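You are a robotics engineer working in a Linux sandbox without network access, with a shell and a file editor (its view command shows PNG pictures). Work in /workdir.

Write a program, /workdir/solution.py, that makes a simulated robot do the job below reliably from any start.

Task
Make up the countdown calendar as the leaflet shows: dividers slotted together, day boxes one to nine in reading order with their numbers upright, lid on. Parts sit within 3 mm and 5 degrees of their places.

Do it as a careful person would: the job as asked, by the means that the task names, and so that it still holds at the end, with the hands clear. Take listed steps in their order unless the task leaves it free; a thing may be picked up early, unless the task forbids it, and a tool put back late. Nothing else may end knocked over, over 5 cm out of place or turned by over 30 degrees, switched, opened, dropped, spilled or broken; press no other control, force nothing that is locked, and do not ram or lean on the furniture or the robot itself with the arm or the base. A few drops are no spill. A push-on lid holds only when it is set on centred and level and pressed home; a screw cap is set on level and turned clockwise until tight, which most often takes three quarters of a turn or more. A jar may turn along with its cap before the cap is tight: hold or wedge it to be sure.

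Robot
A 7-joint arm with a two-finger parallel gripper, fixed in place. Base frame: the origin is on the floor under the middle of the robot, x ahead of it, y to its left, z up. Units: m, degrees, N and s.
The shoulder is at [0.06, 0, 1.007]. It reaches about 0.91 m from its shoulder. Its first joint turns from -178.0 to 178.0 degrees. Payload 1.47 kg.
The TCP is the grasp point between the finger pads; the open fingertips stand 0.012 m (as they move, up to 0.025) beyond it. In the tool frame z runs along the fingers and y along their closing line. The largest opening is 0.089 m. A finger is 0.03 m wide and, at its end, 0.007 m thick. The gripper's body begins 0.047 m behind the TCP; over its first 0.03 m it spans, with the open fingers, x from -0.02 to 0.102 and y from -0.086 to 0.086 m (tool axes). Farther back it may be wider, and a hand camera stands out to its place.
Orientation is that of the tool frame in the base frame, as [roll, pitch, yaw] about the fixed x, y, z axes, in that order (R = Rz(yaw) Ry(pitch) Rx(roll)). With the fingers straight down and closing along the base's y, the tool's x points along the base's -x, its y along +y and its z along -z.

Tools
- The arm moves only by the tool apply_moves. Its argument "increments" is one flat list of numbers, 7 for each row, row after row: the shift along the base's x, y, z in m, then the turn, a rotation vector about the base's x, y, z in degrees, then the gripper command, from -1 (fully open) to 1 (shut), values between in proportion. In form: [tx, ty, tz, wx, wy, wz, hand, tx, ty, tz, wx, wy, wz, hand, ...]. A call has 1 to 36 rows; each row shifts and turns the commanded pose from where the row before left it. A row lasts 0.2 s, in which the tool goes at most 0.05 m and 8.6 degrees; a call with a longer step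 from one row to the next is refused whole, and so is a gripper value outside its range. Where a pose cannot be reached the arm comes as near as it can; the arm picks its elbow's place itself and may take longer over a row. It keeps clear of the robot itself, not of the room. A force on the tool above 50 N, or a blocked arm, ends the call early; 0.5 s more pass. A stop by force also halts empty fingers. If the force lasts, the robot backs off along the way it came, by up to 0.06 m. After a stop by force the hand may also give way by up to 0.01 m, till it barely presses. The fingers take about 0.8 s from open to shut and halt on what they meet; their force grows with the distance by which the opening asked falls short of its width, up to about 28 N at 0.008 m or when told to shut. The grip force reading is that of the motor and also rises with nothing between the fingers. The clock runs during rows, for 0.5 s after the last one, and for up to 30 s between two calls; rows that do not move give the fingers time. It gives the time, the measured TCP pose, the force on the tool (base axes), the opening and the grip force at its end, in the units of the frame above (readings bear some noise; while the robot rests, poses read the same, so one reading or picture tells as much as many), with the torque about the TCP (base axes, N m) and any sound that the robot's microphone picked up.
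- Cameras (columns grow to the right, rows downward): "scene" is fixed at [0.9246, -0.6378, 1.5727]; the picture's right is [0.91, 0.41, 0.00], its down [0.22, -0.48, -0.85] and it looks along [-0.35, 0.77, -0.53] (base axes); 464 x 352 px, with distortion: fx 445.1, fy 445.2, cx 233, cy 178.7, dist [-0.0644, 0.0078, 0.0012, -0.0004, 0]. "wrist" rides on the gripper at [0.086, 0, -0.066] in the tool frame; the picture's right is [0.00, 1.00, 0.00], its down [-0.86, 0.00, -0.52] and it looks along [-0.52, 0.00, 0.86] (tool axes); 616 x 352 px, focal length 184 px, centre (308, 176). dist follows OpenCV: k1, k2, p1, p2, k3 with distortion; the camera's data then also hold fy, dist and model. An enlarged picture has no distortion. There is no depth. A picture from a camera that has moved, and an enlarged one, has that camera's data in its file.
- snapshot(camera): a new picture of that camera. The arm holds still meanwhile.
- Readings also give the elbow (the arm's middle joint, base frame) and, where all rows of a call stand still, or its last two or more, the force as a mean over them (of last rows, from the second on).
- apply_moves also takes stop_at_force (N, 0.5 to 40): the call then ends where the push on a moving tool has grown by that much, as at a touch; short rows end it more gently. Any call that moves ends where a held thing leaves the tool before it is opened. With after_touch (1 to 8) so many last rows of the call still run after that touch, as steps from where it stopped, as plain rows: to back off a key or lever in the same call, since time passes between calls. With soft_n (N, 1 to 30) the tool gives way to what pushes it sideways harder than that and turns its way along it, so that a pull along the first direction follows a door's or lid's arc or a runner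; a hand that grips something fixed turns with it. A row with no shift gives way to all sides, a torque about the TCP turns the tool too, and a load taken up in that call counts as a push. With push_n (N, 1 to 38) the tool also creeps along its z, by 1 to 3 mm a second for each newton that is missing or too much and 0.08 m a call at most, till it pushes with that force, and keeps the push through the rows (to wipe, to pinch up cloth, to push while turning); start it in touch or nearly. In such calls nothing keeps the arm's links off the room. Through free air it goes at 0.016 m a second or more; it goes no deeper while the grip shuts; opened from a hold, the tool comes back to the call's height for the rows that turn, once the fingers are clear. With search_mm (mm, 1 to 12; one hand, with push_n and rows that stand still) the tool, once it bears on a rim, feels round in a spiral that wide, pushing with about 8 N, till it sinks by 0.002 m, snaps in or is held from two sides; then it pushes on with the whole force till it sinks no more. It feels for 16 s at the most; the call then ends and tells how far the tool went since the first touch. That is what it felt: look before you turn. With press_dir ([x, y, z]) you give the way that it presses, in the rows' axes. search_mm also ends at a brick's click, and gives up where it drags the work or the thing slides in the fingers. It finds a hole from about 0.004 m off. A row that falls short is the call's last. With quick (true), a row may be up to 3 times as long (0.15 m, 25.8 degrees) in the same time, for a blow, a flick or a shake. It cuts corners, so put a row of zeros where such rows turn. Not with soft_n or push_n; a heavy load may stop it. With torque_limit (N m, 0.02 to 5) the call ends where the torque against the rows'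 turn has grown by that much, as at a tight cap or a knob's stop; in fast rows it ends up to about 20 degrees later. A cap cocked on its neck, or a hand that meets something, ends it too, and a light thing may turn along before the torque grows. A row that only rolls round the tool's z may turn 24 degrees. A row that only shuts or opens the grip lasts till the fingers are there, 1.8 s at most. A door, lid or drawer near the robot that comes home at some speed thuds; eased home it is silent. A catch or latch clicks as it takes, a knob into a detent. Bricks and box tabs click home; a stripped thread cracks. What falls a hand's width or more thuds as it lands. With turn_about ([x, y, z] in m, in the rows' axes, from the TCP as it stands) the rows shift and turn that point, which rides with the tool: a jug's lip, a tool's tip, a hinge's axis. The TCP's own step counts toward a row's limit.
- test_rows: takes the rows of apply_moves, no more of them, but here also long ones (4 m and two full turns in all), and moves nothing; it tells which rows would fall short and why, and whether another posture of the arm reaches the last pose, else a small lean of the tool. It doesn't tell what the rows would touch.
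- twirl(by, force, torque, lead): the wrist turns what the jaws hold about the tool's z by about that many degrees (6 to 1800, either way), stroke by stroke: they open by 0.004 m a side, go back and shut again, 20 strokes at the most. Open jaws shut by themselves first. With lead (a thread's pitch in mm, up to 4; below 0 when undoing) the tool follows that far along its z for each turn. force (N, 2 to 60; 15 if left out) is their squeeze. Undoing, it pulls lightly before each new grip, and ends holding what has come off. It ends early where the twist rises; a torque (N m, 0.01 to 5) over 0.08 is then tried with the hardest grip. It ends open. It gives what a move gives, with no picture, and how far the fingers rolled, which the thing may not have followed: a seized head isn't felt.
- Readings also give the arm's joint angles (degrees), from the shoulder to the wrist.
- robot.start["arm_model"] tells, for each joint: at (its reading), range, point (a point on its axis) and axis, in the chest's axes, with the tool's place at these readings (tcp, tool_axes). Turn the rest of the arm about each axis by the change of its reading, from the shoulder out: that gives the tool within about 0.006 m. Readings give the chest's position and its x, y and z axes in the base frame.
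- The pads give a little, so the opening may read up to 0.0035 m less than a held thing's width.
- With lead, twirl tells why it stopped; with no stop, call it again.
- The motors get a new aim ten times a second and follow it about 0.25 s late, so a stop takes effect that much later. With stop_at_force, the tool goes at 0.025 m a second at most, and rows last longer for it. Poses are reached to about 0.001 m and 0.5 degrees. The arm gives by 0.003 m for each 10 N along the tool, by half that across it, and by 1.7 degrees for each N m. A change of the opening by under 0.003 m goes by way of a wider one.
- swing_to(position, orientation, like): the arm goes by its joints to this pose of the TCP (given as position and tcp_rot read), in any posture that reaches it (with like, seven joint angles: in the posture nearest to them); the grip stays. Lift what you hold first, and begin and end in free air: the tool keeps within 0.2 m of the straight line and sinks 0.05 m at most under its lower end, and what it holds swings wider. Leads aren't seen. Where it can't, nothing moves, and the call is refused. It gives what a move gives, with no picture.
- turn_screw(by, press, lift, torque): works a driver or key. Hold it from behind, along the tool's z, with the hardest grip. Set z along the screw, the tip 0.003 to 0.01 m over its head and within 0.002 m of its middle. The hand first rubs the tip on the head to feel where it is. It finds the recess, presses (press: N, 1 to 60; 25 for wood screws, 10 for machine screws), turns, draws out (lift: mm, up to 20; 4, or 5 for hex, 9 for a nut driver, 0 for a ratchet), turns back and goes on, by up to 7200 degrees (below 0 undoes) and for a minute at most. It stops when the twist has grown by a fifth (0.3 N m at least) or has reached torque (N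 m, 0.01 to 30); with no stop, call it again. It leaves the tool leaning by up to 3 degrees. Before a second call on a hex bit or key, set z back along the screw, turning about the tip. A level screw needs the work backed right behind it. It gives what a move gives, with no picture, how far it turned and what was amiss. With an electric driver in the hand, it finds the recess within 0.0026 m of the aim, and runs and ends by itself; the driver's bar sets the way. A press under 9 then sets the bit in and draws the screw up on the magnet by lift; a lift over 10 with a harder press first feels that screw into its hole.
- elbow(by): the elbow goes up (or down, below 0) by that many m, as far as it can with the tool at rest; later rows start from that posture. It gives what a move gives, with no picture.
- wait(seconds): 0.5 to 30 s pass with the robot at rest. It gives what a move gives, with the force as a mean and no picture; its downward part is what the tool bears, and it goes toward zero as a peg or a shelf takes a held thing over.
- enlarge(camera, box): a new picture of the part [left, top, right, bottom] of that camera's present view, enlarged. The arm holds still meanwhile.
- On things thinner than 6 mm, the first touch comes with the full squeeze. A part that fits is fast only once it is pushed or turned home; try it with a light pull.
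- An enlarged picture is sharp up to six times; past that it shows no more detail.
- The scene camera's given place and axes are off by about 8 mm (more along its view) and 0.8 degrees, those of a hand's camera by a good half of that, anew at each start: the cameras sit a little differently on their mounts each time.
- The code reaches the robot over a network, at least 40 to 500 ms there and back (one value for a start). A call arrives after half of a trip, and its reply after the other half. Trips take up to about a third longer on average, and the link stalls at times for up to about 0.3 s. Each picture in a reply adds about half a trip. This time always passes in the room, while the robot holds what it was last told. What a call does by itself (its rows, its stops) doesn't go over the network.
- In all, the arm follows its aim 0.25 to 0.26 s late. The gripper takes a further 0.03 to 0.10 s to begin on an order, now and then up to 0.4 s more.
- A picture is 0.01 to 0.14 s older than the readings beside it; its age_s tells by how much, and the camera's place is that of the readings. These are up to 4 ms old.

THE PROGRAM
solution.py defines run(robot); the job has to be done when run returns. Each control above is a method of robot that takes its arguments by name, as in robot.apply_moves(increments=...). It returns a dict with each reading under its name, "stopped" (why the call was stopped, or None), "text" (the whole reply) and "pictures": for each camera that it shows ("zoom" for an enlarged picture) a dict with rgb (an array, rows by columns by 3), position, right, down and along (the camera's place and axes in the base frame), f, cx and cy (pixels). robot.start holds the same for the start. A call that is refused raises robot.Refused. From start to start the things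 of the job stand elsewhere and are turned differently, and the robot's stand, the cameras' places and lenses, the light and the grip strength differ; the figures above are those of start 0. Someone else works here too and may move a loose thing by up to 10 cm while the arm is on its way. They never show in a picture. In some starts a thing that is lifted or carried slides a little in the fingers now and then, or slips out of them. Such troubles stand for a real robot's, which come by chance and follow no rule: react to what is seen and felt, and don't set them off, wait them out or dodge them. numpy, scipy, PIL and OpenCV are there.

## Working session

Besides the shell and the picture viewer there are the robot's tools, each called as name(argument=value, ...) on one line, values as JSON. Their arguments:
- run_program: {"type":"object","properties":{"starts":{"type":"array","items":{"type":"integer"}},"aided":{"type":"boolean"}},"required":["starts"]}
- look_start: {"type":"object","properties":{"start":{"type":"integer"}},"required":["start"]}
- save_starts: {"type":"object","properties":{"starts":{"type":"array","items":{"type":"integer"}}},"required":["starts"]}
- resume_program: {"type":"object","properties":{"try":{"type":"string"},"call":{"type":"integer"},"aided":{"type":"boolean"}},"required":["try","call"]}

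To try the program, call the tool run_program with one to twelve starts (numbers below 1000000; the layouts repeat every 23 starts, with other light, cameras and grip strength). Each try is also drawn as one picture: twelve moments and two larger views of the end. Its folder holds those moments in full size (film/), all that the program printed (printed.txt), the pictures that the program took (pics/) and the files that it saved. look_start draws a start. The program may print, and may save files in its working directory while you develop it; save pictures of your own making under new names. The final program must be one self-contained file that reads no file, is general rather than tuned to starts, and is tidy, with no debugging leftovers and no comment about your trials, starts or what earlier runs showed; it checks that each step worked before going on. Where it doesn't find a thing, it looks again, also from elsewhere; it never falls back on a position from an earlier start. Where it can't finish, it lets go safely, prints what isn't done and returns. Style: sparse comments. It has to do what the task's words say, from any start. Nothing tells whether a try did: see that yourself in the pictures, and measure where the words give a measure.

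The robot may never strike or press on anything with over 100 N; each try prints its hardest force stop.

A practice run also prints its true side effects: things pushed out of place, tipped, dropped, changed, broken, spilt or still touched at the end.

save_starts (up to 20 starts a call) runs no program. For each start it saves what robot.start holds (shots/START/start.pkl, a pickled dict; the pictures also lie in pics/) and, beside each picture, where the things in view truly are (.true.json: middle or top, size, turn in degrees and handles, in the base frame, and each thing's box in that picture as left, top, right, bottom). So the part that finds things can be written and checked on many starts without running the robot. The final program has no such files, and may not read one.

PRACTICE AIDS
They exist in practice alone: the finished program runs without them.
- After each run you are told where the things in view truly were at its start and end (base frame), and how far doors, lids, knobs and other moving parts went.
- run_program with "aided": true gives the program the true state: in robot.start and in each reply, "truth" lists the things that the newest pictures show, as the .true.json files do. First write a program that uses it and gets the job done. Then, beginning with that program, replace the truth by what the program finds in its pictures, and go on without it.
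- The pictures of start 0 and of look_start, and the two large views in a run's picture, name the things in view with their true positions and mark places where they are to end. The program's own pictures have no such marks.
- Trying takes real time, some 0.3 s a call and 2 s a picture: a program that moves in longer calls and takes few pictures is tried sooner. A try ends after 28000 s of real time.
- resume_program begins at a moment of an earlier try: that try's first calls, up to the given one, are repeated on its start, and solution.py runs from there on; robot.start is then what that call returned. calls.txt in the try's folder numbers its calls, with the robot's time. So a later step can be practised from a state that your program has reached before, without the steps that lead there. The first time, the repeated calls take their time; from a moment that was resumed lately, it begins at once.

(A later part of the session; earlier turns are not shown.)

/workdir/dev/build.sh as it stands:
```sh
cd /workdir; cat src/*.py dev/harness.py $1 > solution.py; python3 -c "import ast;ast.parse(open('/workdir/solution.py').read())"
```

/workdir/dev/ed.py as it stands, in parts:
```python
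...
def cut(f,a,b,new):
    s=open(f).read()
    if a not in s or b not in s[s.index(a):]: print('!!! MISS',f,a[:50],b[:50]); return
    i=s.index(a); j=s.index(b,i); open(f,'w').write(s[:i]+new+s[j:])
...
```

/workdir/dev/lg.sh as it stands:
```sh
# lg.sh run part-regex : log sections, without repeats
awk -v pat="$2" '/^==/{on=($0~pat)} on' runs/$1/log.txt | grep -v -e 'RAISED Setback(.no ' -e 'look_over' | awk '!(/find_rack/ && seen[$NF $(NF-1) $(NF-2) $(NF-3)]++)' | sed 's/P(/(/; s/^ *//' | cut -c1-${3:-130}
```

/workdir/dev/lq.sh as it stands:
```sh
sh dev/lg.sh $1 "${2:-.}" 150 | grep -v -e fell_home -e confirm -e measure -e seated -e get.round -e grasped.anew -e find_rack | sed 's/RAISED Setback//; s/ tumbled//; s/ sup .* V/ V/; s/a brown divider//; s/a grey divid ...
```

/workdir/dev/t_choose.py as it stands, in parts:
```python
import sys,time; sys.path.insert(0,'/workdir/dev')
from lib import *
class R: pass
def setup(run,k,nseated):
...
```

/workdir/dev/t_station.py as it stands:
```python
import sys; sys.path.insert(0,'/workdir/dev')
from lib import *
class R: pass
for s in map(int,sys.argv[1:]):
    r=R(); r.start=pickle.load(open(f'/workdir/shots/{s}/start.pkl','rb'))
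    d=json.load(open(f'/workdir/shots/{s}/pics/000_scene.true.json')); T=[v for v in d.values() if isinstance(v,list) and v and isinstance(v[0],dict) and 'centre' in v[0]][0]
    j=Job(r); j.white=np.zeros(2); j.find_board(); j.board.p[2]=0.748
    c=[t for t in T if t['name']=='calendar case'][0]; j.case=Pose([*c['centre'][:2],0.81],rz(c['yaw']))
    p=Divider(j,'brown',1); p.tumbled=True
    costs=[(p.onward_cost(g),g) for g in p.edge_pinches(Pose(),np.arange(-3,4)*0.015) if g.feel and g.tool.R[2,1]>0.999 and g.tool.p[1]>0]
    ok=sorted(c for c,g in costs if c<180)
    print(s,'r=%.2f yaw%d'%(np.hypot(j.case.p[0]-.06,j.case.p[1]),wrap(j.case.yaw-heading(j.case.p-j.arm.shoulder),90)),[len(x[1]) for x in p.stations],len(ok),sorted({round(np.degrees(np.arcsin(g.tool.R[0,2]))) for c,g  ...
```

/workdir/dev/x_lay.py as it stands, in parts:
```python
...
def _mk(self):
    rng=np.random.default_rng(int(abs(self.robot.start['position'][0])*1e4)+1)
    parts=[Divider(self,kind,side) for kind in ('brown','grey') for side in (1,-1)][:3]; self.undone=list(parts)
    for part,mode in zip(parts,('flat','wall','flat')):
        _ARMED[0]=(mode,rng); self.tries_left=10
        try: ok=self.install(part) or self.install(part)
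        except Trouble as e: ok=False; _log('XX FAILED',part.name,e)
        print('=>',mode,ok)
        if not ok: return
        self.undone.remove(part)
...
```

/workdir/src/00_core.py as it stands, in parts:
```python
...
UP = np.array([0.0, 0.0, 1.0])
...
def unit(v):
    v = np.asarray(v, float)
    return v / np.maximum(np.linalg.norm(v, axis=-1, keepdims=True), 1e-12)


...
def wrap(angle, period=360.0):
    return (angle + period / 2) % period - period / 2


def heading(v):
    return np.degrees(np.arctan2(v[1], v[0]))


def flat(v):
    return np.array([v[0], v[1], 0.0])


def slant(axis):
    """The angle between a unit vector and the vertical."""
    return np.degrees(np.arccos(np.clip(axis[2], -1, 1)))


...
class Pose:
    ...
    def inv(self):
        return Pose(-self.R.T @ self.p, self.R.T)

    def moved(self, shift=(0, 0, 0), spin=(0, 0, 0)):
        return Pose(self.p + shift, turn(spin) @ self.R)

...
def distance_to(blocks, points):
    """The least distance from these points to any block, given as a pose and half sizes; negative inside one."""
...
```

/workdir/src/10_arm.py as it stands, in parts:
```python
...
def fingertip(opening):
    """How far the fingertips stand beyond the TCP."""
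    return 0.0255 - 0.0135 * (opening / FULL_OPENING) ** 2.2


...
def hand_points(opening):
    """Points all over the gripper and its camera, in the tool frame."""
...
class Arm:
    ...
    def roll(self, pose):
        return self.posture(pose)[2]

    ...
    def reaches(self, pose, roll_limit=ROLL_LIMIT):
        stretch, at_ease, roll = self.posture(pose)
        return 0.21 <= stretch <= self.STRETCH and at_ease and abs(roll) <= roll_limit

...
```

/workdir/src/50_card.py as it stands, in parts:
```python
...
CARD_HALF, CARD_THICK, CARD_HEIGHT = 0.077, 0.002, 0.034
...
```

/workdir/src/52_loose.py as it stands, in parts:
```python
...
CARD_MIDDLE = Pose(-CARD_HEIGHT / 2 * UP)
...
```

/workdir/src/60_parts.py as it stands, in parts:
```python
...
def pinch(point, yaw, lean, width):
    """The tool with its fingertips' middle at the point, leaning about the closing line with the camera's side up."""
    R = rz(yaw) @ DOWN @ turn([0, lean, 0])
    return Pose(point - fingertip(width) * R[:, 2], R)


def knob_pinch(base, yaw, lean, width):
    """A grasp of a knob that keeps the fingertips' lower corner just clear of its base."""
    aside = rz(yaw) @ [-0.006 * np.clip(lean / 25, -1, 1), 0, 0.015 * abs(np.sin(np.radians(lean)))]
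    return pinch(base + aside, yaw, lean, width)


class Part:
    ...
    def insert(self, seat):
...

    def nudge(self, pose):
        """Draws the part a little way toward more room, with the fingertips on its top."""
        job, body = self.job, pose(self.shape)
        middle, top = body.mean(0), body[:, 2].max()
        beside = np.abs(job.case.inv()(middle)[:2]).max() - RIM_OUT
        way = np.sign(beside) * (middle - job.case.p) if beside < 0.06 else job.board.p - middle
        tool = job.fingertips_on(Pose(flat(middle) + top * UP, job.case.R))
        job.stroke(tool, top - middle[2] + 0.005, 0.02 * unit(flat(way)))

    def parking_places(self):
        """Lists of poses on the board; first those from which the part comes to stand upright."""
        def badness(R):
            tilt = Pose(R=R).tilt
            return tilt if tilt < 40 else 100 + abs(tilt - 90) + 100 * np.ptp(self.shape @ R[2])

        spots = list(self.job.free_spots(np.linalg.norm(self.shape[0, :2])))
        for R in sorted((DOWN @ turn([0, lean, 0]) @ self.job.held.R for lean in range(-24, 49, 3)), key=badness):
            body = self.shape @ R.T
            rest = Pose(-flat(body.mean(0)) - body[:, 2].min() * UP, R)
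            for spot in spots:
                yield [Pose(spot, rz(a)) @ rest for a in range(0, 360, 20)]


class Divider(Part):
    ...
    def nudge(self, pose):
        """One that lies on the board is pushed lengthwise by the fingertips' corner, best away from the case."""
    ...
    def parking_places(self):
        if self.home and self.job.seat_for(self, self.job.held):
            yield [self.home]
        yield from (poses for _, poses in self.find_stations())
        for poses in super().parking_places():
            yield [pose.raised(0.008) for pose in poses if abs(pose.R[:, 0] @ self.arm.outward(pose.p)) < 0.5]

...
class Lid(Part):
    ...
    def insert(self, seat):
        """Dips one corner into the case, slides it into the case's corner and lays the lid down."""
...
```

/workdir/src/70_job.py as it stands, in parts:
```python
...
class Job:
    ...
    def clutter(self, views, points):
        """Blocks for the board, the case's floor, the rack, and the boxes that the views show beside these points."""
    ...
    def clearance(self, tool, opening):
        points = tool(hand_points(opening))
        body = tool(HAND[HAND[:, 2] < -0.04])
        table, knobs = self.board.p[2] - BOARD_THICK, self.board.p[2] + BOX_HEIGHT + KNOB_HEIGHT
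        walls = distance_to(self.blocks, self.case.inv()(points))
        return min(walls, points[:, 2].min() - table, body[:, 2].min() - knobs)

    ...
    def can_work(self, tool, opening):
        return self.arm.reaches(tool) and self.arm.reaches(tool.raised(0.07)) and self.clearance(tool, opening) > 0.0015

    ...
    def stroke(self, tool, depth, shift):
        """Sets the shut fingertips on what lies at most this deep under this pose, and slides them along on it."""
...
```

```bash
cd /workdir; grep -n "stroke" -A6 dev/harness.py | head -30; cat > /tmp/t.py <<'E'
import sys; sys.path.insert(0,'/workdir/dev')
from t_choose import *
for a in sys.argv[1:]:
    run,k,n=a.split(':'); j,p,pose=setup(run.replace('_','_start'),int(k),int(n))
    print(a,(j.case.inv()@pose@CARD_MIDDLE).p, wrap(pose.yaw-j.case.yaw), j.case.p, j.case.yaw)
    j.stroke=lambda tool,depth,shift: print(' stroke',(j.case.inv()@tool).p,round(slant(-tool.R[:,2])),depth,j.case.R.T@shift)
    p.nudge(pose)
    middle,along=pose(p.centre),unit(flat(pose.R[:,0])); away=unit(flat(middle-j.case.p))
    for off in (0.005,0.01):
      for way,(yaw,lean) in product((along,-along),((0,12),(0,6),(180,-12),(180,-5))):
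        tool=knob_pinch(middle-(CARD_HALF+0.02)*way+off*away,heading(way)+yaw,lean,0)
        print(off,np.round(way@along),yaw,lean,[(j.arm.reaches(t),round(j.arm.roll(t)),round(j.clearance(t,0)*1e3,1)) for t in (tool,tool.moved(0.07*way))])
E
python3 /tmp/t.py 049_90:33:1
```

```text
89:_wrap(Job,'stroke',lambda s,r,b,*a:(s.case.inv()@b,s.case.inv()@s.arm.pose))
90-_wrap(Job,'put_aside',lambda s,r:('done',s.case.inv()@s.part.parked,'slant %.0f'%slant(-s.arm.aim.R[:,2]),'j',s.arm.reading['joint angles'],'model',s.arm.roll(s.arm.aim)))
91-_wrap(Part,'caught_side',lambda s,r,*a:(r/1e3,))
92-_wrap(Job,'lower',lambda s,r,goal,*a:None if r is None or s.held is None else ('bears: part',s.case.inv()@s.arm.pose@s.held,'F',r/1e3))
93-_wrap(Job,'lies_flush',lambda s,r,top,*a:(r,'%.1f'%((s.arm.aim.p[2]-0.02-fingertip(0)-top.p[2])*1e3)))
94-_wrap(Job,'unwind',lambda s,r,*a:('UNWOUND',s.arm.reading['joint angles']))
95-_wrap(Part,'thread',lambda s,r,seat:('in' if r is None else 'CAUGHT','off seat',(s.job.case@seat).inv()@s.arm.pose@s.job.held))
049_90:33:1 [ 0.    0.1  -0.06] -179.73378559816814 [0.56 0.12 0.81] 6.844195912520249
 stroke [ 0.    0.1  -0.03] 0 0.006318926543572907 [ 0.    0.02 -0.  ]
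0.005 1.0 0 12 [(np.True_, 20, np.float64(-0.9)), (np.True_, 25, np.float64(-0.8))]
0.005 1.0 0 6 [(np.True_, 17, np.float64(-2.0)), (np.True_, 20, np.float64(-0.8))]
0.005 1.0 180 -12 [(np.False_, -160, np.float64(-0.9)), (np.True_, -155, np.float64(-0.8))]
0.005 1.0 180 -5 [(np.False_, -164, np.float64(-1.5)), (np.False_, -161, np.float64(-0.8))]
0.005 -1.0 0 12 [(np.False_, -165, np.float64(-1.0)), (np.False_, -166, np.float64(-0.8))]
0.005 -1.0 0 6 [(np.False_, -162, np.float64(-0.8)), (np.False_, -164, np.float64(-0.8))]
0.005 -1.0 180 -12 [(np.True_, 15, np.float64(-1.0)), (np.True_, 14, np.float64(-0.8))]
0.005 -1.0 180 -5 [(np.True_, 18, np.float64(-0.8)), (np.True_, 16, np.float64(-0.8))]
0.01 1.0 0 12 [(np.True_, 21, np.float64(0.9)), (np.True_, 25, np.float64(0.8))]
0.01 1.0 0 6 [(np.True_, 17, np.float64(0.9)), (np.True_, 20, np.float64(0.8))]
0.01 1.0 180 -12 [(np.False_, -159, np.float64(-0.5)), (np.True_, -155, np.float64(-0.5))]
0.01 1.0 180 -5 [(np.False_, -163, np.float64(0.9)), (np.False_, -161, np.float64(0.8))]
0.01 -1.0 0 12 [(np.False_, -164, np.float64(0.8)), (np.False_, -165, np.float64(0.8))]
0.01 -1.0 0 6 [(np.False_, -162, np.float64(0.8)), (np.False_, -164, np.float64(0.8))]
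0.01 -1.0 180 -12 [(np.True_, 16, np.float64(-0.5)), (np.True_, 15, np.float64(-0.5))]
0.01 -1.0 180 -5 [(np.True_, 19, np.float64(0.8)), (np.True_, 17, np.float64(0.8))]
```

```bash
cd /workdir; cat > /tmp/e.py <<'E'
exec(open('/workdir/dev/ed.py').read())
cut(P,'''    def nudge(self, pose):
        """One that lies on the board''','''    def parking_places(self):
        if self.home''','''    def nudge(self, pose):
        """One that lies on the board is pushed lengthwise by the fingertips' corner, best away from the case."""
        job, middle, along = self.job, pose(self.centre), unit(flat(pose.R[:, 0]))
        away, options = unit(flat(middle - job.case.p)), []
        aside = np.cross(UP, along) * np.sign(np.cross(UP, along) @ away)
        leans = ((0, 12), (0, 6), (180, -12), (180, -5))
        for way, offset, (yaw, lean) in product((along, -along), (0, 0.007, 0.014), leans):
            tool = knob_pinch(middle - (CARD_HALF + 0.02) * way + offset * aside, heading(way) + yaw, lean, 0)
            ahead = np.array([middle + (CARD_HALF + 0.03) * way + 0.01 * UP])
            room = min(distance_to(job.blocks, job.case.inv()(ahead)), distance_to(self.clutter, ahead), 0.01)
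            if job.can_work(tool, 0) and job.can_work(tool.moved(0.07 * way), 0):
                options.append(((room, way @ away), tool, 0.07 * way))
        if middle[2] > job.board.p[2] + 0.005 or not options:
            return super().nudge(pose)
        _, tool, shift = max(options, key=lambda option: option[0])
        job.stroke(tool, 0.015, shift)

''')
E
cat dev/ed.py; python3 /tmp/e.py; grep -n "def parking_places" -B4 -A3 src/60_parts.py | tail -12; python3 /tmp/t.py 049_90:33:1 | head -2; sh dev/lq.sh 046_start83 | grep -n "cg none" -B2 | head
```

```text
def sub(f,a,b):
    s=open(f).read()
    if s.count(a)!=1: print('!!! MISS',f,s.count(a),a[:70]); return
    open(f,'w').write(s.replace(a,b))
def cut(f,a,b,new):
    s=open(f).read()
    if a not in s or b not in s[s.index(a):]: print('!!! MISS',f,a[:50],b[:50]); return
    i=s.index(a); j=s.index(b,i); open(f,'w').write(s[:i]+new+s[j:])
A,E,K,B,C,L,D,P,J=['/workdir/src/%s.py'%n for n in '10_arm 20_edges 30_case 40_box 50_card 52_loose 55_lid 60_parts 70_job'.split()]
CORE='/workdir/src/00_core.py'
109-        """Lists of poses on the board; first those from which the part comes to stand upright."""
110-        def badness(R):
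111-            tilt = Pose(R=R).tilt
--
297-            return super().nudge(pose)
298-        _, tool, shift = max(options, key=lambda option: option[0])
299-        job.stroke(tool, 0.015, shift)
300-
301:    def parking_places(self):
302-        if self.home and self.job.seat_for(self, self.job.held):
303-            yield [self.home]
304-        yield from (poses for _, poses in self.find_stations())
049_90:33:1 [ 0.    0.1  -0.06] -179.73378559816814 [0.56 0.12 0.81] 6.844195912520249
 stroke [-0.09  0.12 -0.03] 5 0.015 [0.07 0.   0.  ]
6-sight (' slipped out of the fingers') 
7-locate (428.2 347.5 749.2 y45.2 t90.0) [-1.0 0.4 0.2] V18
8:cg none
--
10-nudge ('a move was stopped: the arm fell short') 
11-locate (428.9 347.7 750.2 y45.0 t90.0) [-0.3 0.5 1.2] V25
12:cg none
13-nudge [-100.3 26.6 -59.4] (-119.0 30.2 -16.1 y-0.3 t0.2)
14-locate (428.6 347.8 750.4 y45.3 t90.0) [-0.5 -0.3 1.4] V32
15:cg none
```

```bash
cd /workdir; python3 dev/t_station.py $(seq 0 22)
```

```text
0 r=0.59 yaw-6 [8, 4, 4] 0 []
1 r=0.59 yaw-10 [8, 6, 8] 13 [-20, -10, 10, 20, 30]
2 r=0.54 yaw-6 [8, 6, 6] 7 [-20, -10]
3 r=0.51 yaw-18 [8, 8, 8] 6 [10, 20, 30]
4 r=0.47 yaw-8 [8, 4, 8] 6 [10, 20, 30]
5 r=0.49 yaw10 [8, 8, 10] 16 [-20, -10, 20, 30]
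6 r=0.42 yaw0 [8, 4, 12] 17 [-20, -10, 10, 20, 30]
7 r=0.53 yaw-6 [8, 6, 6] 7 [-20, -10]
8 r=0.51 yaw-18 [8, 8, 8] 6 [10, 20, 30]
9 r=0.49 yaw-1 [8, 8, 8] 5 [20, 30]
10 r=0.46 yaw-9 [8, 4, 12] 13 [-20, -10, 10, 20, 30]
11 r=0.48 yaw-19 [8, 4, 10] 10 [-20, 10, 20, 30]
12 r=0.56 yaw-4 [8, 6, 6] 7 [-20, -10]
13 r=0.53 yaw-1 [8, 8, 8] 7 [-20, -10]
14 r=0.49 yaw12 [8, 10, 10] 16 [-20, -10, 20, 30]
15 r=0.48 yaw-5 [8, 8, 8] 5 [20, 30]
16 r=0.54 yaw-25 [8, 8, 8] 10 [-20, 10, 20, 30]
17 r=0.52 yaw21 [8, 8, 8] 15 [-20, -10, 20, 30]
18 r=0.64 yaw-11 [8, 6, 8] 15 [-20, -10, 10, 20, 30]
19 r=0.51 yaw-1 [8, 8, 8] 9 [-20, -10, 30]
20 r=0.62 yaw-14 [8, 8, 8] 12 [-20, -10, 10, 20, 30]
21 r=0.52 yaw-5 [8, 8, 8] 10 [-20, -10, 30]
22 r=0.55 yaw0 [8, 6, 6] 7 [-20, -10]
```

```bash
cd /workdir; sh dev/build.sh dev/x_lay.py
```

```text
(no output)
```

run_program(starts=[90,86,91,92,83], aided=true)

```text
start 90: the program ran to its end; ended at 873 s after 362 calls; force stops 0; side effects: none; picture: runs/050_start90/film.png
truly, at the start (base frame, m): calendar case middle [0.564, 0.115, 0.779], turned 7.0 degrees; divider middle [0.55, 0.335, 0.771], turned -90.0 degrees; divider middle [0.63, 0.335, 0.771], turned -90.0 degrees; divider middle [0.51, 0.335, 0.771], turned -90.0 degrees; divider middle [0.59, 0.335, 0.771], turned -90.0 degrees; day box middle [0.478, -0.026, 0.77], turned 87.0 degrees; day box middle [0.488, 0.527, 0.768], turned -55.0 degrees; day box middle [0.375, 0.133, 0.77], turned -140.0 degrees; day box middle [0.596, 0.528, 0.768], turned 29.0 degrees; day box middle [0.362, -0.255, 0.77], turned -29.0 degrees; day box middle [0.452, -0.124, 0.77], turned -51.0 degrees; day box middle [0.452, 0.269, 0.77], turned 88.0 degrees; day box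 middle [0.351, 0.036, 0.77], turned -53.0 degrees; day box middle [0.383, 0.495, 0.77], turned 15.0 degrees; calendar lid middle [0.6, -0.193, 0.76], turned 158.0 degrees; project board middle [0.505, 0.12, 0.744], turned -90.0 degrees
truly, at the end (base frame, m): calendar case middle [0.584, 0.111, 0.779], turned 1.0 degrees; divider middle [0.583, 0.136, 0.773], turned 1.0 degrees; divider middle [0.558, 0.217, 0.749], turned -173.0 degrees; divider middle [0.51, 0.335, 0.771], turned -90.0 degrees; divider middle [0.59, 0.335, 0.771], turned -90.0 degrees; day box middle [0.478, -0.026, 0.77], turned 87.0 degrees; day box middle [0.488, 0.527, 0.768], turned -55.0 degrees; day box middle [0.375, 0.133, 0.77], turned -140.0 degrees; day box middle [0.596, 0.528, 0.768], turned 29.0 degrees; day box middle [0.362, -0.255, 0.77], turned -29.0 degrees; day box middle [0.452, -0.124, 0.77], turned -51.0 degrees; day box middle [0.452, 0.269, 0.77], turned 88.0 degrees; day box middle [0.351, 0.036, 0.77], turned -53.0 degrees; day box middle [0.383, 0.495, 0.77], turned 15.0 degrees; calendar lid middle [0.6, -0.193, 0.76], turned 158.0 degrees; card stand middle [0.57, 0.335, 0.758], turned -90.0 degrees
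a brown divider slipped out of the fingers
a brown divider has to be grasped anew
=> flat True
a brown divider slipped out of the fingers
the fingers could not get round a brown divider
the fingers could not get round a brown divider
the fingers could not get round a brown divider
the fingers could not get round a brown divider
the fingers could not get round a brown divider
the fingers could not get round a brown divider
the fingers could not get round a brown divider
the fingers could not get round a brown divider
the fingers could not get round a brown divider
=> wall False
Not done: a brown divider, a grey divider.

start 86: the program ran to its end; ended at 1009 s after 445 calls; force stops 0; side effects: none; picture: runs/050_start86/film.png
truly, at the start (base frame, m): calendar case middle [0.534, 0.209, 0.779], turned -45.0 degrees; divider middle [0.4, 0.378, 0.771], turned -45.0 degrees; divider middle [0.456, 0.435, 0.771], turned -45.0 degrees; divider middle [0.371, 0.35, 0.771], turned -45.0 degrees; divider middle [0.428, 0.407, 0.771], turned -45.0 degrees; day box middle [0.389, 0.089, 0.769], turned -97.0 degrees; day box middle [0.364, 0.518, 0.77], turned 178.0 degrees; day box middle [0.733, 0.197, 0.77], turned 33.0 degrees; day box middle [0.571, 0.391, 0.768], turned -117.0 degrees; day box middle [0.686, -0.184, 0.77], turned 66.0 degrees; day box middle [0.679, 0.274, 0.769], turned 34.0 degrees; day box middle [0.212, 0.407, 0.77], turned -92.0 degrees; day box middle [0.465, 0.044, 0.77], turned -36.0 degrees; day box middle [0.247, 0.508, 0.767], turned -91.0 degrees; calendar lid middle [0.798, 0.038, 0.76], turned 149.0 degrees; project board middle [0.52, 0.194, 0.744], turned -45.0 degrees
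truly, at the end (base frame, m): calendar case middle [0.53, 0.14, 0.779], turned -20.0 degrees; divider middle [0.538, 0.163, 0.773], turned -20.0 degrees; divider middle [0.426, 0.225, 0.749], turned -129.0 degrees; divider middle [0.403, 0.381, 0.771], turned -48.0 degrees; divider middle [0.462, 0.435, 0.771], turned -48.0 degrees; day box middle [0.376, 0.069, 0.762], turned -131.0 degrees; day box middle [0.404, 0.55, 0.77], turned 175.0 degrees; day box middle [0.756, 0.209, 0.77], turned 30.0 degrees; day box middle [0.605, 0.412, 0.768], turned -122.0 degrees; day box middle [0.69, -0.168, 0.77], turned 63.0 degrees; day box middle [0.706, 0.291, 0.769], turned 37.0 degrees; day box middle [0.247, 0.446, 0.77], turned -94.0 degrees; day box middle [0.471, 0.04, 0.768], turned -14.0 degrees; day box middle [0.273, 0.53, 0.766], turned -49.0 degrees; calendar lid middle [0.813, 0.048, 0.76], turned 146.0 degrees; project board middle [0.544, 0.219, 0.744], turned -48.0 degrees
a brown divider slipped out of the fingers
a brown divider has to be grasped anew
=> flat True
a brown divider slipped out of the fingers
the fingers could not get round a brown divider
the fingers could not get round a brown divider
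the fingers could not get round a brown divider
the fingers could not get round a brown divider
the fingers met something on their way to a brown divider
the fingers met something on their way to a brown divider
the fingers met something on their way to a brown divider
the fingers could not get round a brown divider
the grasp of a brown divider failed
=> wall False
Not done: a brown divider, a grey divider.

start 91: the program ran to its end; ended at 816 s after 395 calls; force stops 0; side effects: none; picture: runs/050_start91/film.png
truly, at the start (base frame, m): calendar case middle [0.439, 0.402, 0.779], turned -44.0 degrees; divider middle [0.302, 0.569, 0.771], turned -44.0 degrees; divider middle [0.357, 0.627, 0.771], turned -44.0 degrees; divider middle [0.274, 0.54, 0.771], turned -44.0 degrees; divider middle [0.33, 0.598, 0.771], turned -44.0 degrees; day box middle [0.319, 0.336, 0.77], turned -11.0 degrees; day box middle [0.264, 0.729, 0.77], turned 82.0 degrees; day box middle [0.507, 0.161, 0.77], turned 119.0 degrees; day box middle [0.176, 0.391, 0.769], turned 157.0 degrees; day box middle [0.361, 0.208, 0.768], turned 160.0 degrees; day box middle [0.468, 0.554, 0.77], turned -124.0 degrees; day box middle [0.141, 0.691, 0.766], turned 141.0 degrees; day box middle [0.594, 0.073, 0.77], turned 122.0 degrees; day box middle [0.199, 0.657, 0.77], turned 137.0 degrees; calendar lid middle [0.759, 0.217, 0.76], turned -170.0 degrees; card stand middle [0.316, 0.583, 0.758], turned -44.0 degrees
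truly, at the end (base frame, m): calendar case middle [0.412, 0.321, 0.779], turned -20.0 degrees; divider middle [0.422, 0.344, 0.773], turned 160.0 degrees; divider middle [0.309, 0.377, 0.749], turned -123.0 degrees; divider middle [0.274, 0.539, 0.771], turned -43.0 degrees; divider middle [0.329, 0.597, 0.771], turned -43.0 degrees; day box middle [0.278, 0.275, 0.767], turned -74.0 degrees; day box middle [0.507, 0.161, 0.77], turned 119.0 degrees; day box middle [0.176, 0.391, 0.769], turned 157.0 degrees; day box middle [0.361, 0.208, 0.768], turned 160.0 degrees; day box middle [0.47, 0.552, 0.77], turned -126.0 degrees; day box middle [0.141, 0.691, 0.766], turned 141.0 degrees; day box middle [0.594, 0.073, 0.77], turned 122.0 degrees; day box middle [0.199, 0.657, 0.77], turned 137.0 degrees; calendar lid middle [0.759, 0.217, 0.76], turned -170.0 degrees; project board middle [0.425, 0.387, 0.744], turned -44.0 degrees; card stand middle [0.315, 0.583, 0.758], turned -43.0 degrees
a brown divider slipped out of the fingers
a brown divider has to be grasped anew
=> flat True
a brown divider slipped out of the fingers
the fingers could not get round a brown divider
the fingers could not get round a brown divider
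the fingers could not get round a brown divider
the fingers could not get round a brown divider
the fingers could not get round a brown divider
the fingers met something on their way to a brown divider
a move was stopped: stopped in row 4: the force on the tool changed by as much as was asked; the commanded pose now lies on the row's line, as far along as the tool got
the grasp of a brown divider failed
the fingers could not get round a brown divider
=> wall False
Not done: a brown divider, a grey divider.

start 92: the program ran to its end; ended at 720 s after 331 calls; force stops 0; side effects: none; picture: runs/050_start92/film.png
truly, at the start (base frame, m): calendar case middle [0.428, 0.456, 0.779], turned -45.0 degrees; divider middle [0.293, 0.626, 0.771], turned -45.0 degrees; divider middle [0.35, 0.682, 0.771], turned -45.0 degrees; divider middle [0.265, 0.598, 0.771], turned -45.0 degrees; divider middle [0.322, 0.654, 0.771], turned -45.0 degrees; day box middle [0.463, 0.156, 0.769], turned 33.0 degrees; day box middle [0.067, 0.663, 0.768], turned 44.0 degrees; day box middle [0.518, 0.561, 0.77], turned 169.0 degrees; day box middle [0.149, 0.586, 0.77], turned 54.0 degrees; day box middle [0.587, 0.12, 0.77], turned 59.0 degrees; day box middle [0.35, 0.267, 0.769], turned -87.0 degrees; day box middle [0.158, 0.687, 0.77], turned 135.0 degrees; day box middle [0.581, 0.428, 0.77], turned 120.0 degrees; day box middle [0.233, 0.763, 0.77], turned 132.0 degrees; calendar lid middle [0.742, 0.294, 0.76], turned 80.0 degrees
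truly, at the end (base frame, m): calendar case middle [0.43, 0.457, 0.779], turned -45.0 degrees; divider middle [0.378, 0.548, 0.749], turned -135.0 degrees; divider middle [0.448, 0.474, 0.773], turned -45.0 degrees; divider middle [0.271, 0.603, 0.771], turned -45.0 degrees; divider middle [0.327, 0.66, 0.771], turned -45.0 degrees; day box middle [0.463, 0.156, 0.769], turned 33.0 degrees; day box middle [0.067, 0.663, 0.768], turned 44.0 degrees; day box middle [0.518, 0.561, 0.77], turned 169.0 degrees; day box middle [0.149, 0.586, 0.77], turned 54.0 degrees; day box middle [0.587, 0.12, 0.77], turned 59.0 degrees; day box middle [0.35, 0.267, 0.769], turned -87.0 degrees; day box middle [0.158, 0.687, 0.77], turned 135.0 degrees; day box middle [0.581, 0.428, 0.77], turned 120.0 degrees; day box middle [0.233, 0.763, 0.77], turned 132.0 degrees; calendar lid middle [0.742, 0.294, 0.76], turned 80.0 degrees; card stand middle [0.313, 0.645, 0.758], turned -45.0 degrees
a brown divider slipped out of the fingers
=> flat True
a brown divider slipped out of the fingers
the fingers could not get round a brown divider
the fingers could not get round a brown divider
the fingers could not get round a brown divider
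the fingers could not get round a brown divider
the fingers could not get round a brown divider
the fingers could not get round a brown divider
the fingers could not get round a brown divider
the fingers could not get round a brown divider
the fingers could not get round a brown divider
=> wall False
Not done: a brown divider, a grey divider.

start 83: the program ran to its end; ended at 933 s after 365 calls; force stops 0; side effects: none; picture: runs/050_start83/film.png
truly, at the start (base frame, m): calendar case middle [0.47, 0.271, 0.779], turned -44.0 degrees; divider middle [0.334, 0.439, 0.771], turned -44.0 degrees; divider middle [0.39, 0.496, 0.771], turned -44.0 degrees; divider middle [0.306, 0.411, 0.771], turned -44.0 degrees; divider middle [0.362, 0.468, 0.771], turned -44.0 degrees; day box middle [0.414, 0.148, 0.77], turned 34.0 degrees; day box middle [0.405, 0.595, 0.762], turned -77.0 degrees; day box middle [0.62, -0.08, 0.77], turned -109.0 degrees; day box middle [0.249, 0.307, 0.77], turned 140.0 degrees; day box middle [0.542, 0.005, 0.77], turned 126.0 degrees; day box middle [0.663, 0.294, 0.768], turned 89.0 degrees; day box middle [0.123, 0.428, 0.77], turned 41.0 degrees; day box middle [0.449, 0.077, 0.77], turned 158.0 degrees; day box middle [0.172, 0.502, 0.77], turned 169.0 degrees; calendar lid middle [0.734, 0.041, 0.76], turned 0.0 degrees; card stand middle [0.348, 0.453, 0.758], turned -44.0 degrees
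truly, at the end (base frame, m): calendar case middle [0.513, 0.294, 0.779], turned -56.0 degrees; divider middle [0.533, 0.308, 0.773], turned -56.0 degrees; divider middle [0.443, 0.377, 0.749], turned -141.0 degrees; divider middle [0.306, 0.41, 0.771], turned -44.0 degrees; divider middle [0.362, 0.467, 0.771], turned -44.0 degrees; day box middle [0.414, 0.148, 0.77], turned 34.0 degrees; day box middle [0.405, 0.595, 0.762], turned -77.0 degrees; day box middle [0.62, -0.08, 0.77], turned -109.0 degrees; day box middle [0.249, 0.307, 0.77], turned 140.0 degrees; day box middle [0.542, 0.005, 0.77], turned 126.0 degrees; day box middle [0.663, 0.294, 0.768], turned 89.0 degrees; day box middle [0.123, 0.428, 0.77], turned 41.0 degrees; day box middle [0.449, 0.077, 0.77], turned 158.0 degrees; day box middle [0.172, 0.502, 0.77], turned 169.0 degrees; calendar lid middle [0.734, 0.041, 0.76], turned 0.0 degrees; card stand middle [0.348, 0.453, 0.758], turned -44.0 degrees
a brown divider slipped out of the fingers
a brown divider has to be grasped anew
=> flat True
a brown divider slipped out of the fingers
the fingers could not get round a brown divider
the fingers could not get round a brown divider
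the fingers could not get round a brown divider
the fingers could not get round a brown divider
the fingers could not get round a brown divider
the fingers could not get round a brown divider
the fingers could not get round a brown divider
the fingers could not get round a brown divider
the fingers could not get round a brown divider
=> wall False
Not done: a brown divider, a grey divider.
```

```bash
cd /workdir; for s in 90 92 86; do echo "#$s"; sh dev/lq.sh 050_start$s | sed -n '/DROP wall/,$p' | head -18; done; ls runs/050_start92/film | head -20; grep -n "push_n" runs/050_start92/calls.txt | head -3
```

```text
#90
DROP wall
attempt (' slipped out of the fingers') 
search nothing V30
locate (559.7 199.5 748.5 y7.0 t90.0) [-0.3 0.3 -0.5] V36
cg none
stroke (-89.8 115.6 -34.5 y180.0 t5.0) P(-18.4 114.5 -12.7 y179.7 t4.7)
locate (560.1 199.1 749.3 y6.9 t90.0) [-0.0 0.0 0.3] V43
cg none
stroke (-89.9 115.0 -33.7 y-179.9 t5.0) P(-22.3 114.4 -12.4 y-179.6 t5.1)
locate (560.0 199.1 749.1 y6.8 t90.0) [-0.1 -0.0 0.1] V50
cg none
stroke (-90.2 115.3 -33.9 y-179.9 t5.0) P(-89.9 114.2 -15.4 y-179.9 t5.1)
locate (560.2 198.9 749.0 y6.9 t90.0) [0.2 -0.2 0.0] V57
cg none
stroke (-90.6 115.3 -33.6 y-179.9 t5.0) P(-20.8 113.8 -12.1 y179.9 t5.2)
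locate (559.9 199.0 749.0 y7.0 t90.0) [-0.2 -0.2 0.0] V64
cg none
stroke (-91.2 115.0 -34.0 y-179.7 t5.0) P(-22.7 113.1 -12.5 y-179.9 t5.2)
#92
DROP wall
attempt (' slipped out of the fingers') 
locate (390.0 535.9 748.9 y45.0 t90.0) [-0.1 -0.2 -0.1] V28
cg none
stroke (-113.6 -66.4 -34.3 y-89.6 t5.0) P(-115.0 3.0 -12.6 y-89.5 t4.8)
search nothing V32
locate (390.0 535.9 749.8 y-135.1 t90.0) [-0.1 -0.1 0.8] V38
cg none
stroke (-114.4 -66.8 -33.7 y-89.8 t5.0) P(-115.5 3.4 -13.0 y-90.0 t5.2)
search nothing V42
locate (390.1 535.8 750.0 y-135.1 t90.0) [0.1 -0.2 1.0] V48
cg none
stroke (-114.1 -67.2 -33.3 y-89.9 t5.0) P(-114.5 2.8 -11.7 y-90.0 t4.8)
search nothing V52
locate (389.8 536.1 750.3 y-135.0 t90.0) [-0.3 0.1 1.3] V58
cg none
stroke (-114.0 -67.3 -33.3 y-89.5 t5.0) P(-114.1 2.8 -13.4 y-89.4 t5.1)
search nothing V62
#86
DROP wall
attempt (' slipped out of the fingers') 
locate (478.1 272.2 749.4 y46.1 t90.0) [-0.1 0.0 0.4] V35
cg none
stroke (-117.2 101.1 -33.6 y-89.2 t6.0) P(-117.5 28.6 -20.5 y-89.0 t5.7)
label 0.902
find_label (508.1 168.5 809.8 y-32.0 t0.0)
find_case (508.1 168.5 809.8 y-32.0 t0.0)
search nothing V44
locate (438.3 224.0 749.6 y-127.1 t90.0) [-0.3 0.2 0.6] V50
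cg none
stroke (-120.5 -83.7 -33.4 y-94.8 t5.0) P(-112.9 -17.0 -15.3 y-95.5 t4.6)
label 0.887
find_label (550.9 201.8 809.7 y-45.8 t0.0)
find_case (550.9 201.8 809.7 y-45.8 t0.0)
locate (475.7 271.1 749.1 y51.6 t90.0) [0.4 -0.3 0.1] V62
cg none
stroke (-131.7 87.0 -33.6 y-82.4 t6.0) P(-124.2 20.4 -19.1 y-82.1 t5.5)
00_0s.png
01_23s.png
02_60s.png
03_82s.png
04_112s.png
05_158s.png
06_208s.png
07_306s.png
08_393s.png
09_488s.png
10_677s.png
11_720s.png
```

View /workdir/runs/050_start92/film.png

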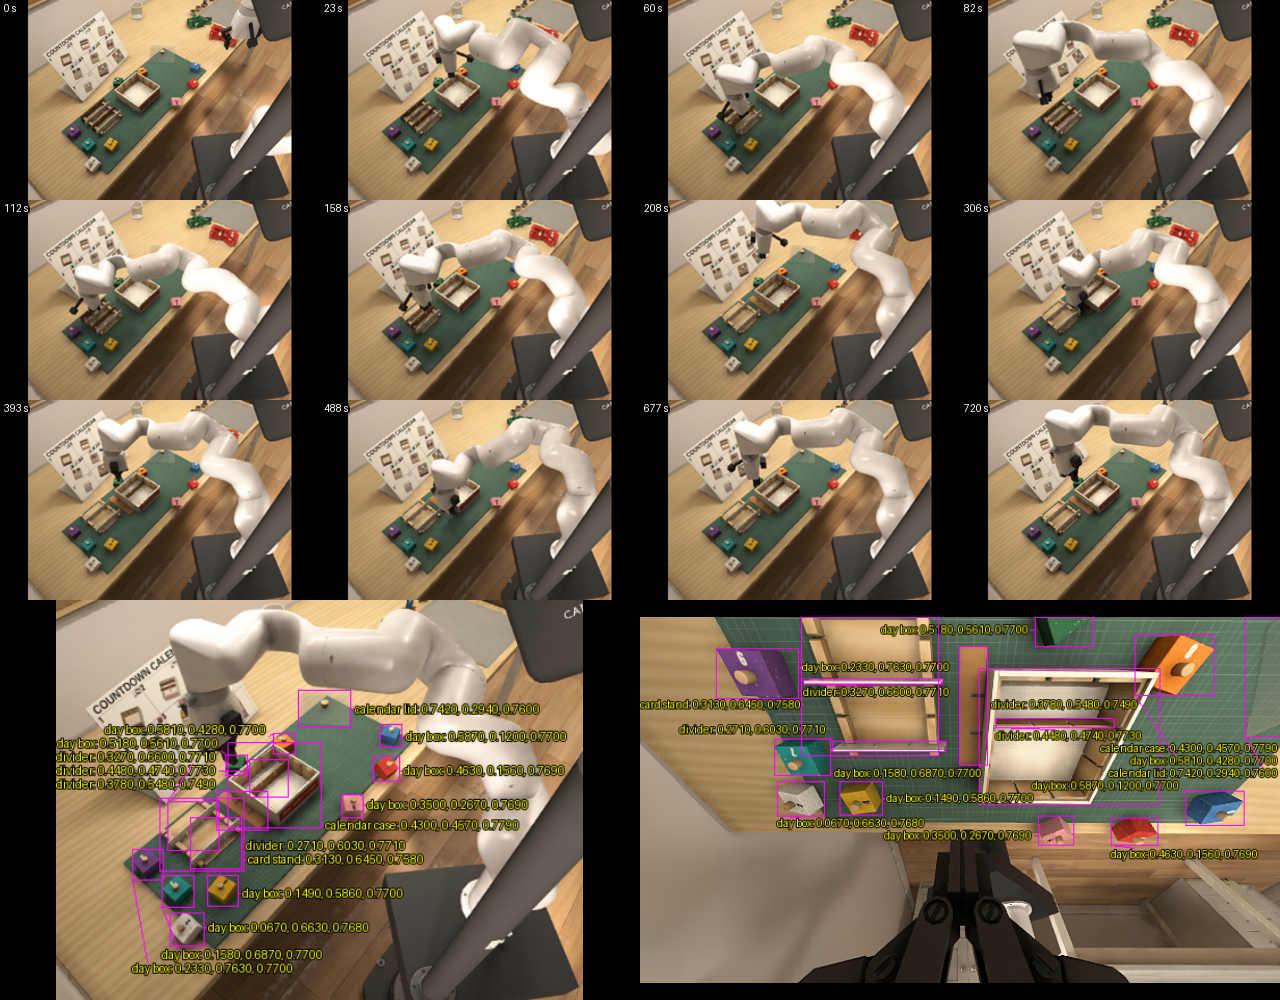

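```bash
cd /workdir; for d in runs/049_start*; do r=${d#runs/}; echo "#$r $(grep '=>' $d/printed.txt | tr '\n' ' ')"; sh dev/lq.sh $r | grep -B3 -A3 '^stroke' | grep -E '^(stroke|locate|cg|find_case)' | head -9; done; grep -n "BOARD_HALF *=" src/*.py;  grep -n "RIM_OUT *[,=].*=" src/*.py | head -2
```

```text
#049_start78 => flat True => wall False 
locate (321.3 398.6 749.7 y44.7 t90.0) [0.2 -0.4 0.7] V50
cg none
stroke (-106.7 72.7 -60.0 y-89.8 t0.0) P(-105.8 16.6 -16.2 y-89.7 t12.2)
find_case (369.7 299.2 809.7 y-29.4 t0.0)
locate (291.6 362.9 749.2 y46.8 t90.0) [0.2 -0.5 0.2] V62
cg none
stroke ('a part is out of reach') 
locate (291.7 363.1 749.4 y46.6 t90.0) [0.3 -0.3 0.4] V69
cg none
#049_start86 => flat True => wall False 
locate (478.7 274.0 749.3 y45.2 t90.0) [0.6 -0.1 0.3] V50
cg none
stroke (-108.5 105.3 -60.9 y-89.8 t0.0) P(-110.4 47.5 -18.7 y-90.0 t11.8)
find_case (512.4 178.7 809.8 y-33.9 t0.0)
locate (444.1 244.4 750.0 y-132.7 t90.0) [-0.4 -0.1 1.0] V65
cg none
stroke (-129.5 -76.1 -59.8 y81.4 t0.0) P(-117.5 -22.6 -11.0 y-99.0 t12.0)
locate (444.4 244.4 750.0 y47.3 t90.0) [-0.2 -0.1 1.0] V72
cg none
#049_start87 => flat True => wall True => flat True 
locate (505.2 311.4 751.5 y41.0 t90.0) [-0.0 0.3 -0.5] V56
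cg 27 (-64.1 18.5 -17.0 y10.0 t90.0) 34 slant 8 roll -5
stroke (319.9 -12.4 -57.9 y-101.7 t0.0) P(308.7 -67.7 -12.2 y-101.6 t12.1)
locate (473.1 287.0 749.1 y-142.7 t90.0) [0.5 -0.5 0.1] V63
cg 21.5 (-19.1 22.5 -17.0 y10.0 t90.0) 34 slant 10 roll -4
#049_start90 => flat True => wall False 
locate (557.3 200.1 749.1 y6.7 t90.0) [-0.8 -0.1 0.1] V33
cg none
stroke (-93.3 106.8 -60.2 y0.0 t0.0) P(-35.0 105.6 -5.0 y179.9 t11.9)
locate (557.5 200.0 749.5 y6.6 t90.0) [-0.6 -0.2 0.5] V40
cg none
stroke (-93.3 108.1 -60.1 y0.0 t0.0) P(-34.9 105.4 -5.4 y180.0 t12.1)
locate (557.6 199.8 749.7 y6.7 t90.0) [-0.4 -0.3 0.7] V47
cg none
stroke (-93.8 108.5 -60.1 y0.1 t0.0) P(-35.7 107.2 -5.9 y-179.8 t12.2)
#049_start91 => flat False 
#049_start92 => flat False 
src/30_case.py:4:RIM_OUT, RIM_IN, LINER_IN = 0.083, 0.078, 0.074
```

```bash
cd /workdir; cat > /tmp/e.py <<'E'
exec(open('/workdir/dev/ed.py').read())
cut(P,'''    def nudge(self, pose):
        """One that lies on the board''','''    def parking_places(self):
        if self.home''','''    def nudge(self, pose):
        """One that lies on the board is pushed lengthwise by the fingertips' corner, best away from the case. The
        fingers close along it, so that the hand's wide body doesn't hang over the rim."""
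        job, middle, along = self.job, pose(self.centre), unit(flat(pose.R[:, 0]))
        away, options = unit(flat(middle - job.case.p)), []
        for way, yaw in product((along, -along), (90, -90)):
            tool = pinch(np.zeros(3), heading(way) + yaw, 12, 0)
            tool = tool.moved(middle - (CARD_HALF + 0.014) * way + 0.004 * away - tool([-0.015, 0, fingertip(0)]))
            ahead = np.array([middle + (CARD_HALF + 0.03) * way + 0.01 * UP])
            room = min(distance_to(job.blocks, job.case.inv()(ahead)), distance_to(self.clutter, ahead), 0.01)
            if all(job.can_work(t, 0) and job.clearance(t, 0) > 0.004 for t in (tool, tool.moved(0.06 * way))):
                options.append(((room, way @ away), tool, 0.06 * way))
        if middle[2] > job.board.p[2] + 0.005 or not options:
            return super().nudge(pose)
        _, tool, shift = max(options, key=lambda option: option[0])
        job.stroke(tool, 0.015, shift)

''')
E
python3 /tmp/e.py; cat > /tmp/t.py <<'E'
import sys; sys.path.insert(0,'/workdir/dev')
from t_choose import *
np.set_printoptions(precision=4)
for a in sys.argv[1:]:
    run,k,n=a.split(':'); j,p,pose=setup(run.replace('_','_start'),int(k),int(n))
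    print(a,(j.case.inv()@pose@CARD_MIDDLE).p, wrap(pose.yaw-j.case.yaw), j.case.p, j.case.yaw)
    j.stroke=lambda tool,depth,shift: print(' stroke',(j.case.inv()@tool).p,round(slant(-tool.R[:,2])),depth,j.case.R.T@shift)
    p.nudge(pose)
    middle,along=pose(p.centre),unit(flat(pose.R[:,0])); away=unit(flat(middle-j.case.p))
    for way,yaw in product((along,-along),(90,-90)):
        tool = pinch(np.zeros(3), heading(way) + yaw, 12, 0)
        tool = tool.moved(middle - (CARD_HALF + 0.014) * way + 0.004 * away - tool([-0.015, 0, fingertip(0)]))
        print(np.round(way@along),yaw,[(bool(j.arm.reaches(t)),round(j.arm.roll(t)),round(float(j.clearance(t,0))*1e3,1),round(1e3*distance_to(p.clutter[2:],t(hand_points(0))))) for t in (tool,tool.moved(0.06*way))])
E
python3 /tmp/t.py 050_90:36:1 050_92:28:1 050_86:35:1 049_78:50:1
```

```text
050_90:36:1 [ 0.0041  0.0987 -0.0679] 179.55764868041456 [0.5638 0.1148 0.8097] 6.918801488902729
 stroke [ 0.0041  0.0987 -0.0406] 0 0.006716311034484441 [ 0.0008  0.02   -0.    ]
1.0 90 [(True, -89, -2.0, 11), (True, -91, -2.1, 7)]
1.0 -90 [(True, 115, -2.0, 24), (True, 119, -2.4, 21)]
-1.0 90 [(True, 127, -2.2, 21), (True, 123, -2.3, 21)]
-1.0 -90 [(True, -94, -2.1, 7), (True, -92, -2.1, 8)]
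050_92:28:1 [-0.1002  0.0297 -0.061 ] -89.27699437586465 [0.4278 0.456  0.81  ] -44.99039161009837
 stroke [-0.1002  0.0297 -0.0341] 0 0.006459379430164609 [-0.0192  0.0057 -0.    ]
1.0 90 [(True, -84, 2.3, 15), (True, -87, 2.3, 5)]
1.0 -90 [(False, 108, 9.2, 28), (True, 113, -2.3, 24)]
-1.0 90 [(True, 121, -2.4, 16), (True, 117, -2.1, 0)]
-1.0 -90 [(True, -90, 2.4, 23), (True, -89, 2.4, 5)]
050_86:35:1 [-0.1022  0.0054 -0.061 ] 90.5747569221549 [0.5341 0.2081 0.8099] -44.948645409935004
 stroke [-0.1022  0.0054 -0.0342] 0 0.006288353150976196 [-0.02    0.0011  0.    ]
1.0 90 [(True, 102, -2.5, 29), (True, 101, -2.4, 20)]
1.0 -90 [(True, -122, 2.7, 37), (True, -119, 2.7, 4)]
-1.0 90 [(True, -112, 2.9, 12), (True, -115, 2.7, 12)]
-1.0 -90 [(True, 97, -0.2, 22), (True, 99, -2.5, 22)]
049_78:50:1 [-0.1014 -0.0232 -0.06  ] -89.35935455998603 [0.3972 0.3551 0.8097] -45.145118009301484
 stroke [-0.1031 -0.0232 -0.0311] 8 0.006528310225011098 [-0.0195 -0.0045  0.    ]
1.0 90 [(True, -94, 3.5, 3), (True, -96, 3.4, 10)]
1.0 -90 [(True, 115, -2.2, 22), (True, 119, -1.9, 23)]
-1.0 90 [(True, 127, 4.0, 29), (True, 123, -1.9, 24)]
-1.0 -90 [(True, -99, 3.4, 37), (True, -97, 3.4, 16)]
```

```bash
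cd /workdir; sed -i 's/way + 0.004 \* away - tool/way + 0.009 * away - tool/' src/60_parts.py /tmp/t.py; python3 /tmp/t.py 049_90:33:1 050_92:28:1 050_86:35:1 049_78:50:1 | grep -E 'stroke|^0'; sed -e "s/('flat','wall','flat')/('wall',)/; s/tries_left=10/tries_left=6/" dev/x_lay.py > dev/x_wall.py; sh dev/build.sh dev/x_wall.py
```

```text
049_90:33:1 [ 0.0036  0.1018 -0.0601] -179.73378559816814 [0.5638 0.1154 0.8093] 6.844195912520249
 stroke [-0.0871  0.1201 -0.0321] 12 0.015 [0.06 0.   0.  ]
050_92:28:1 [-0.1002  0.0297 -0.061 ] -89.27699437586465 [0.4278 0.456  0.81  ] -44.99039161009837
 stroke [-0.1176 -0.0588 -0.033 ] 12 0.015 [-0.0004  0.06   -0.    ]
050_86:35:1 [-0.1022  0.0054 -0.061 ] 90.5747569221549 [0.5341 0.2081 0.8099] -44.948645409935004
 stroke [-0.1199 -0.0852 -0.0329] 12 0.015 [-0.0004  0.06   -0.    ]
049_78:50:1 [-0.1014 -0.0232 -0.06  ] -89.35935455998603 [0.3972 0.3551 0.8097] -45.145118009301484
 stroke [-0.12    0.0657 -0.0319] 12 0.015 [ 0.0003 -0.06   -0.    ]
```

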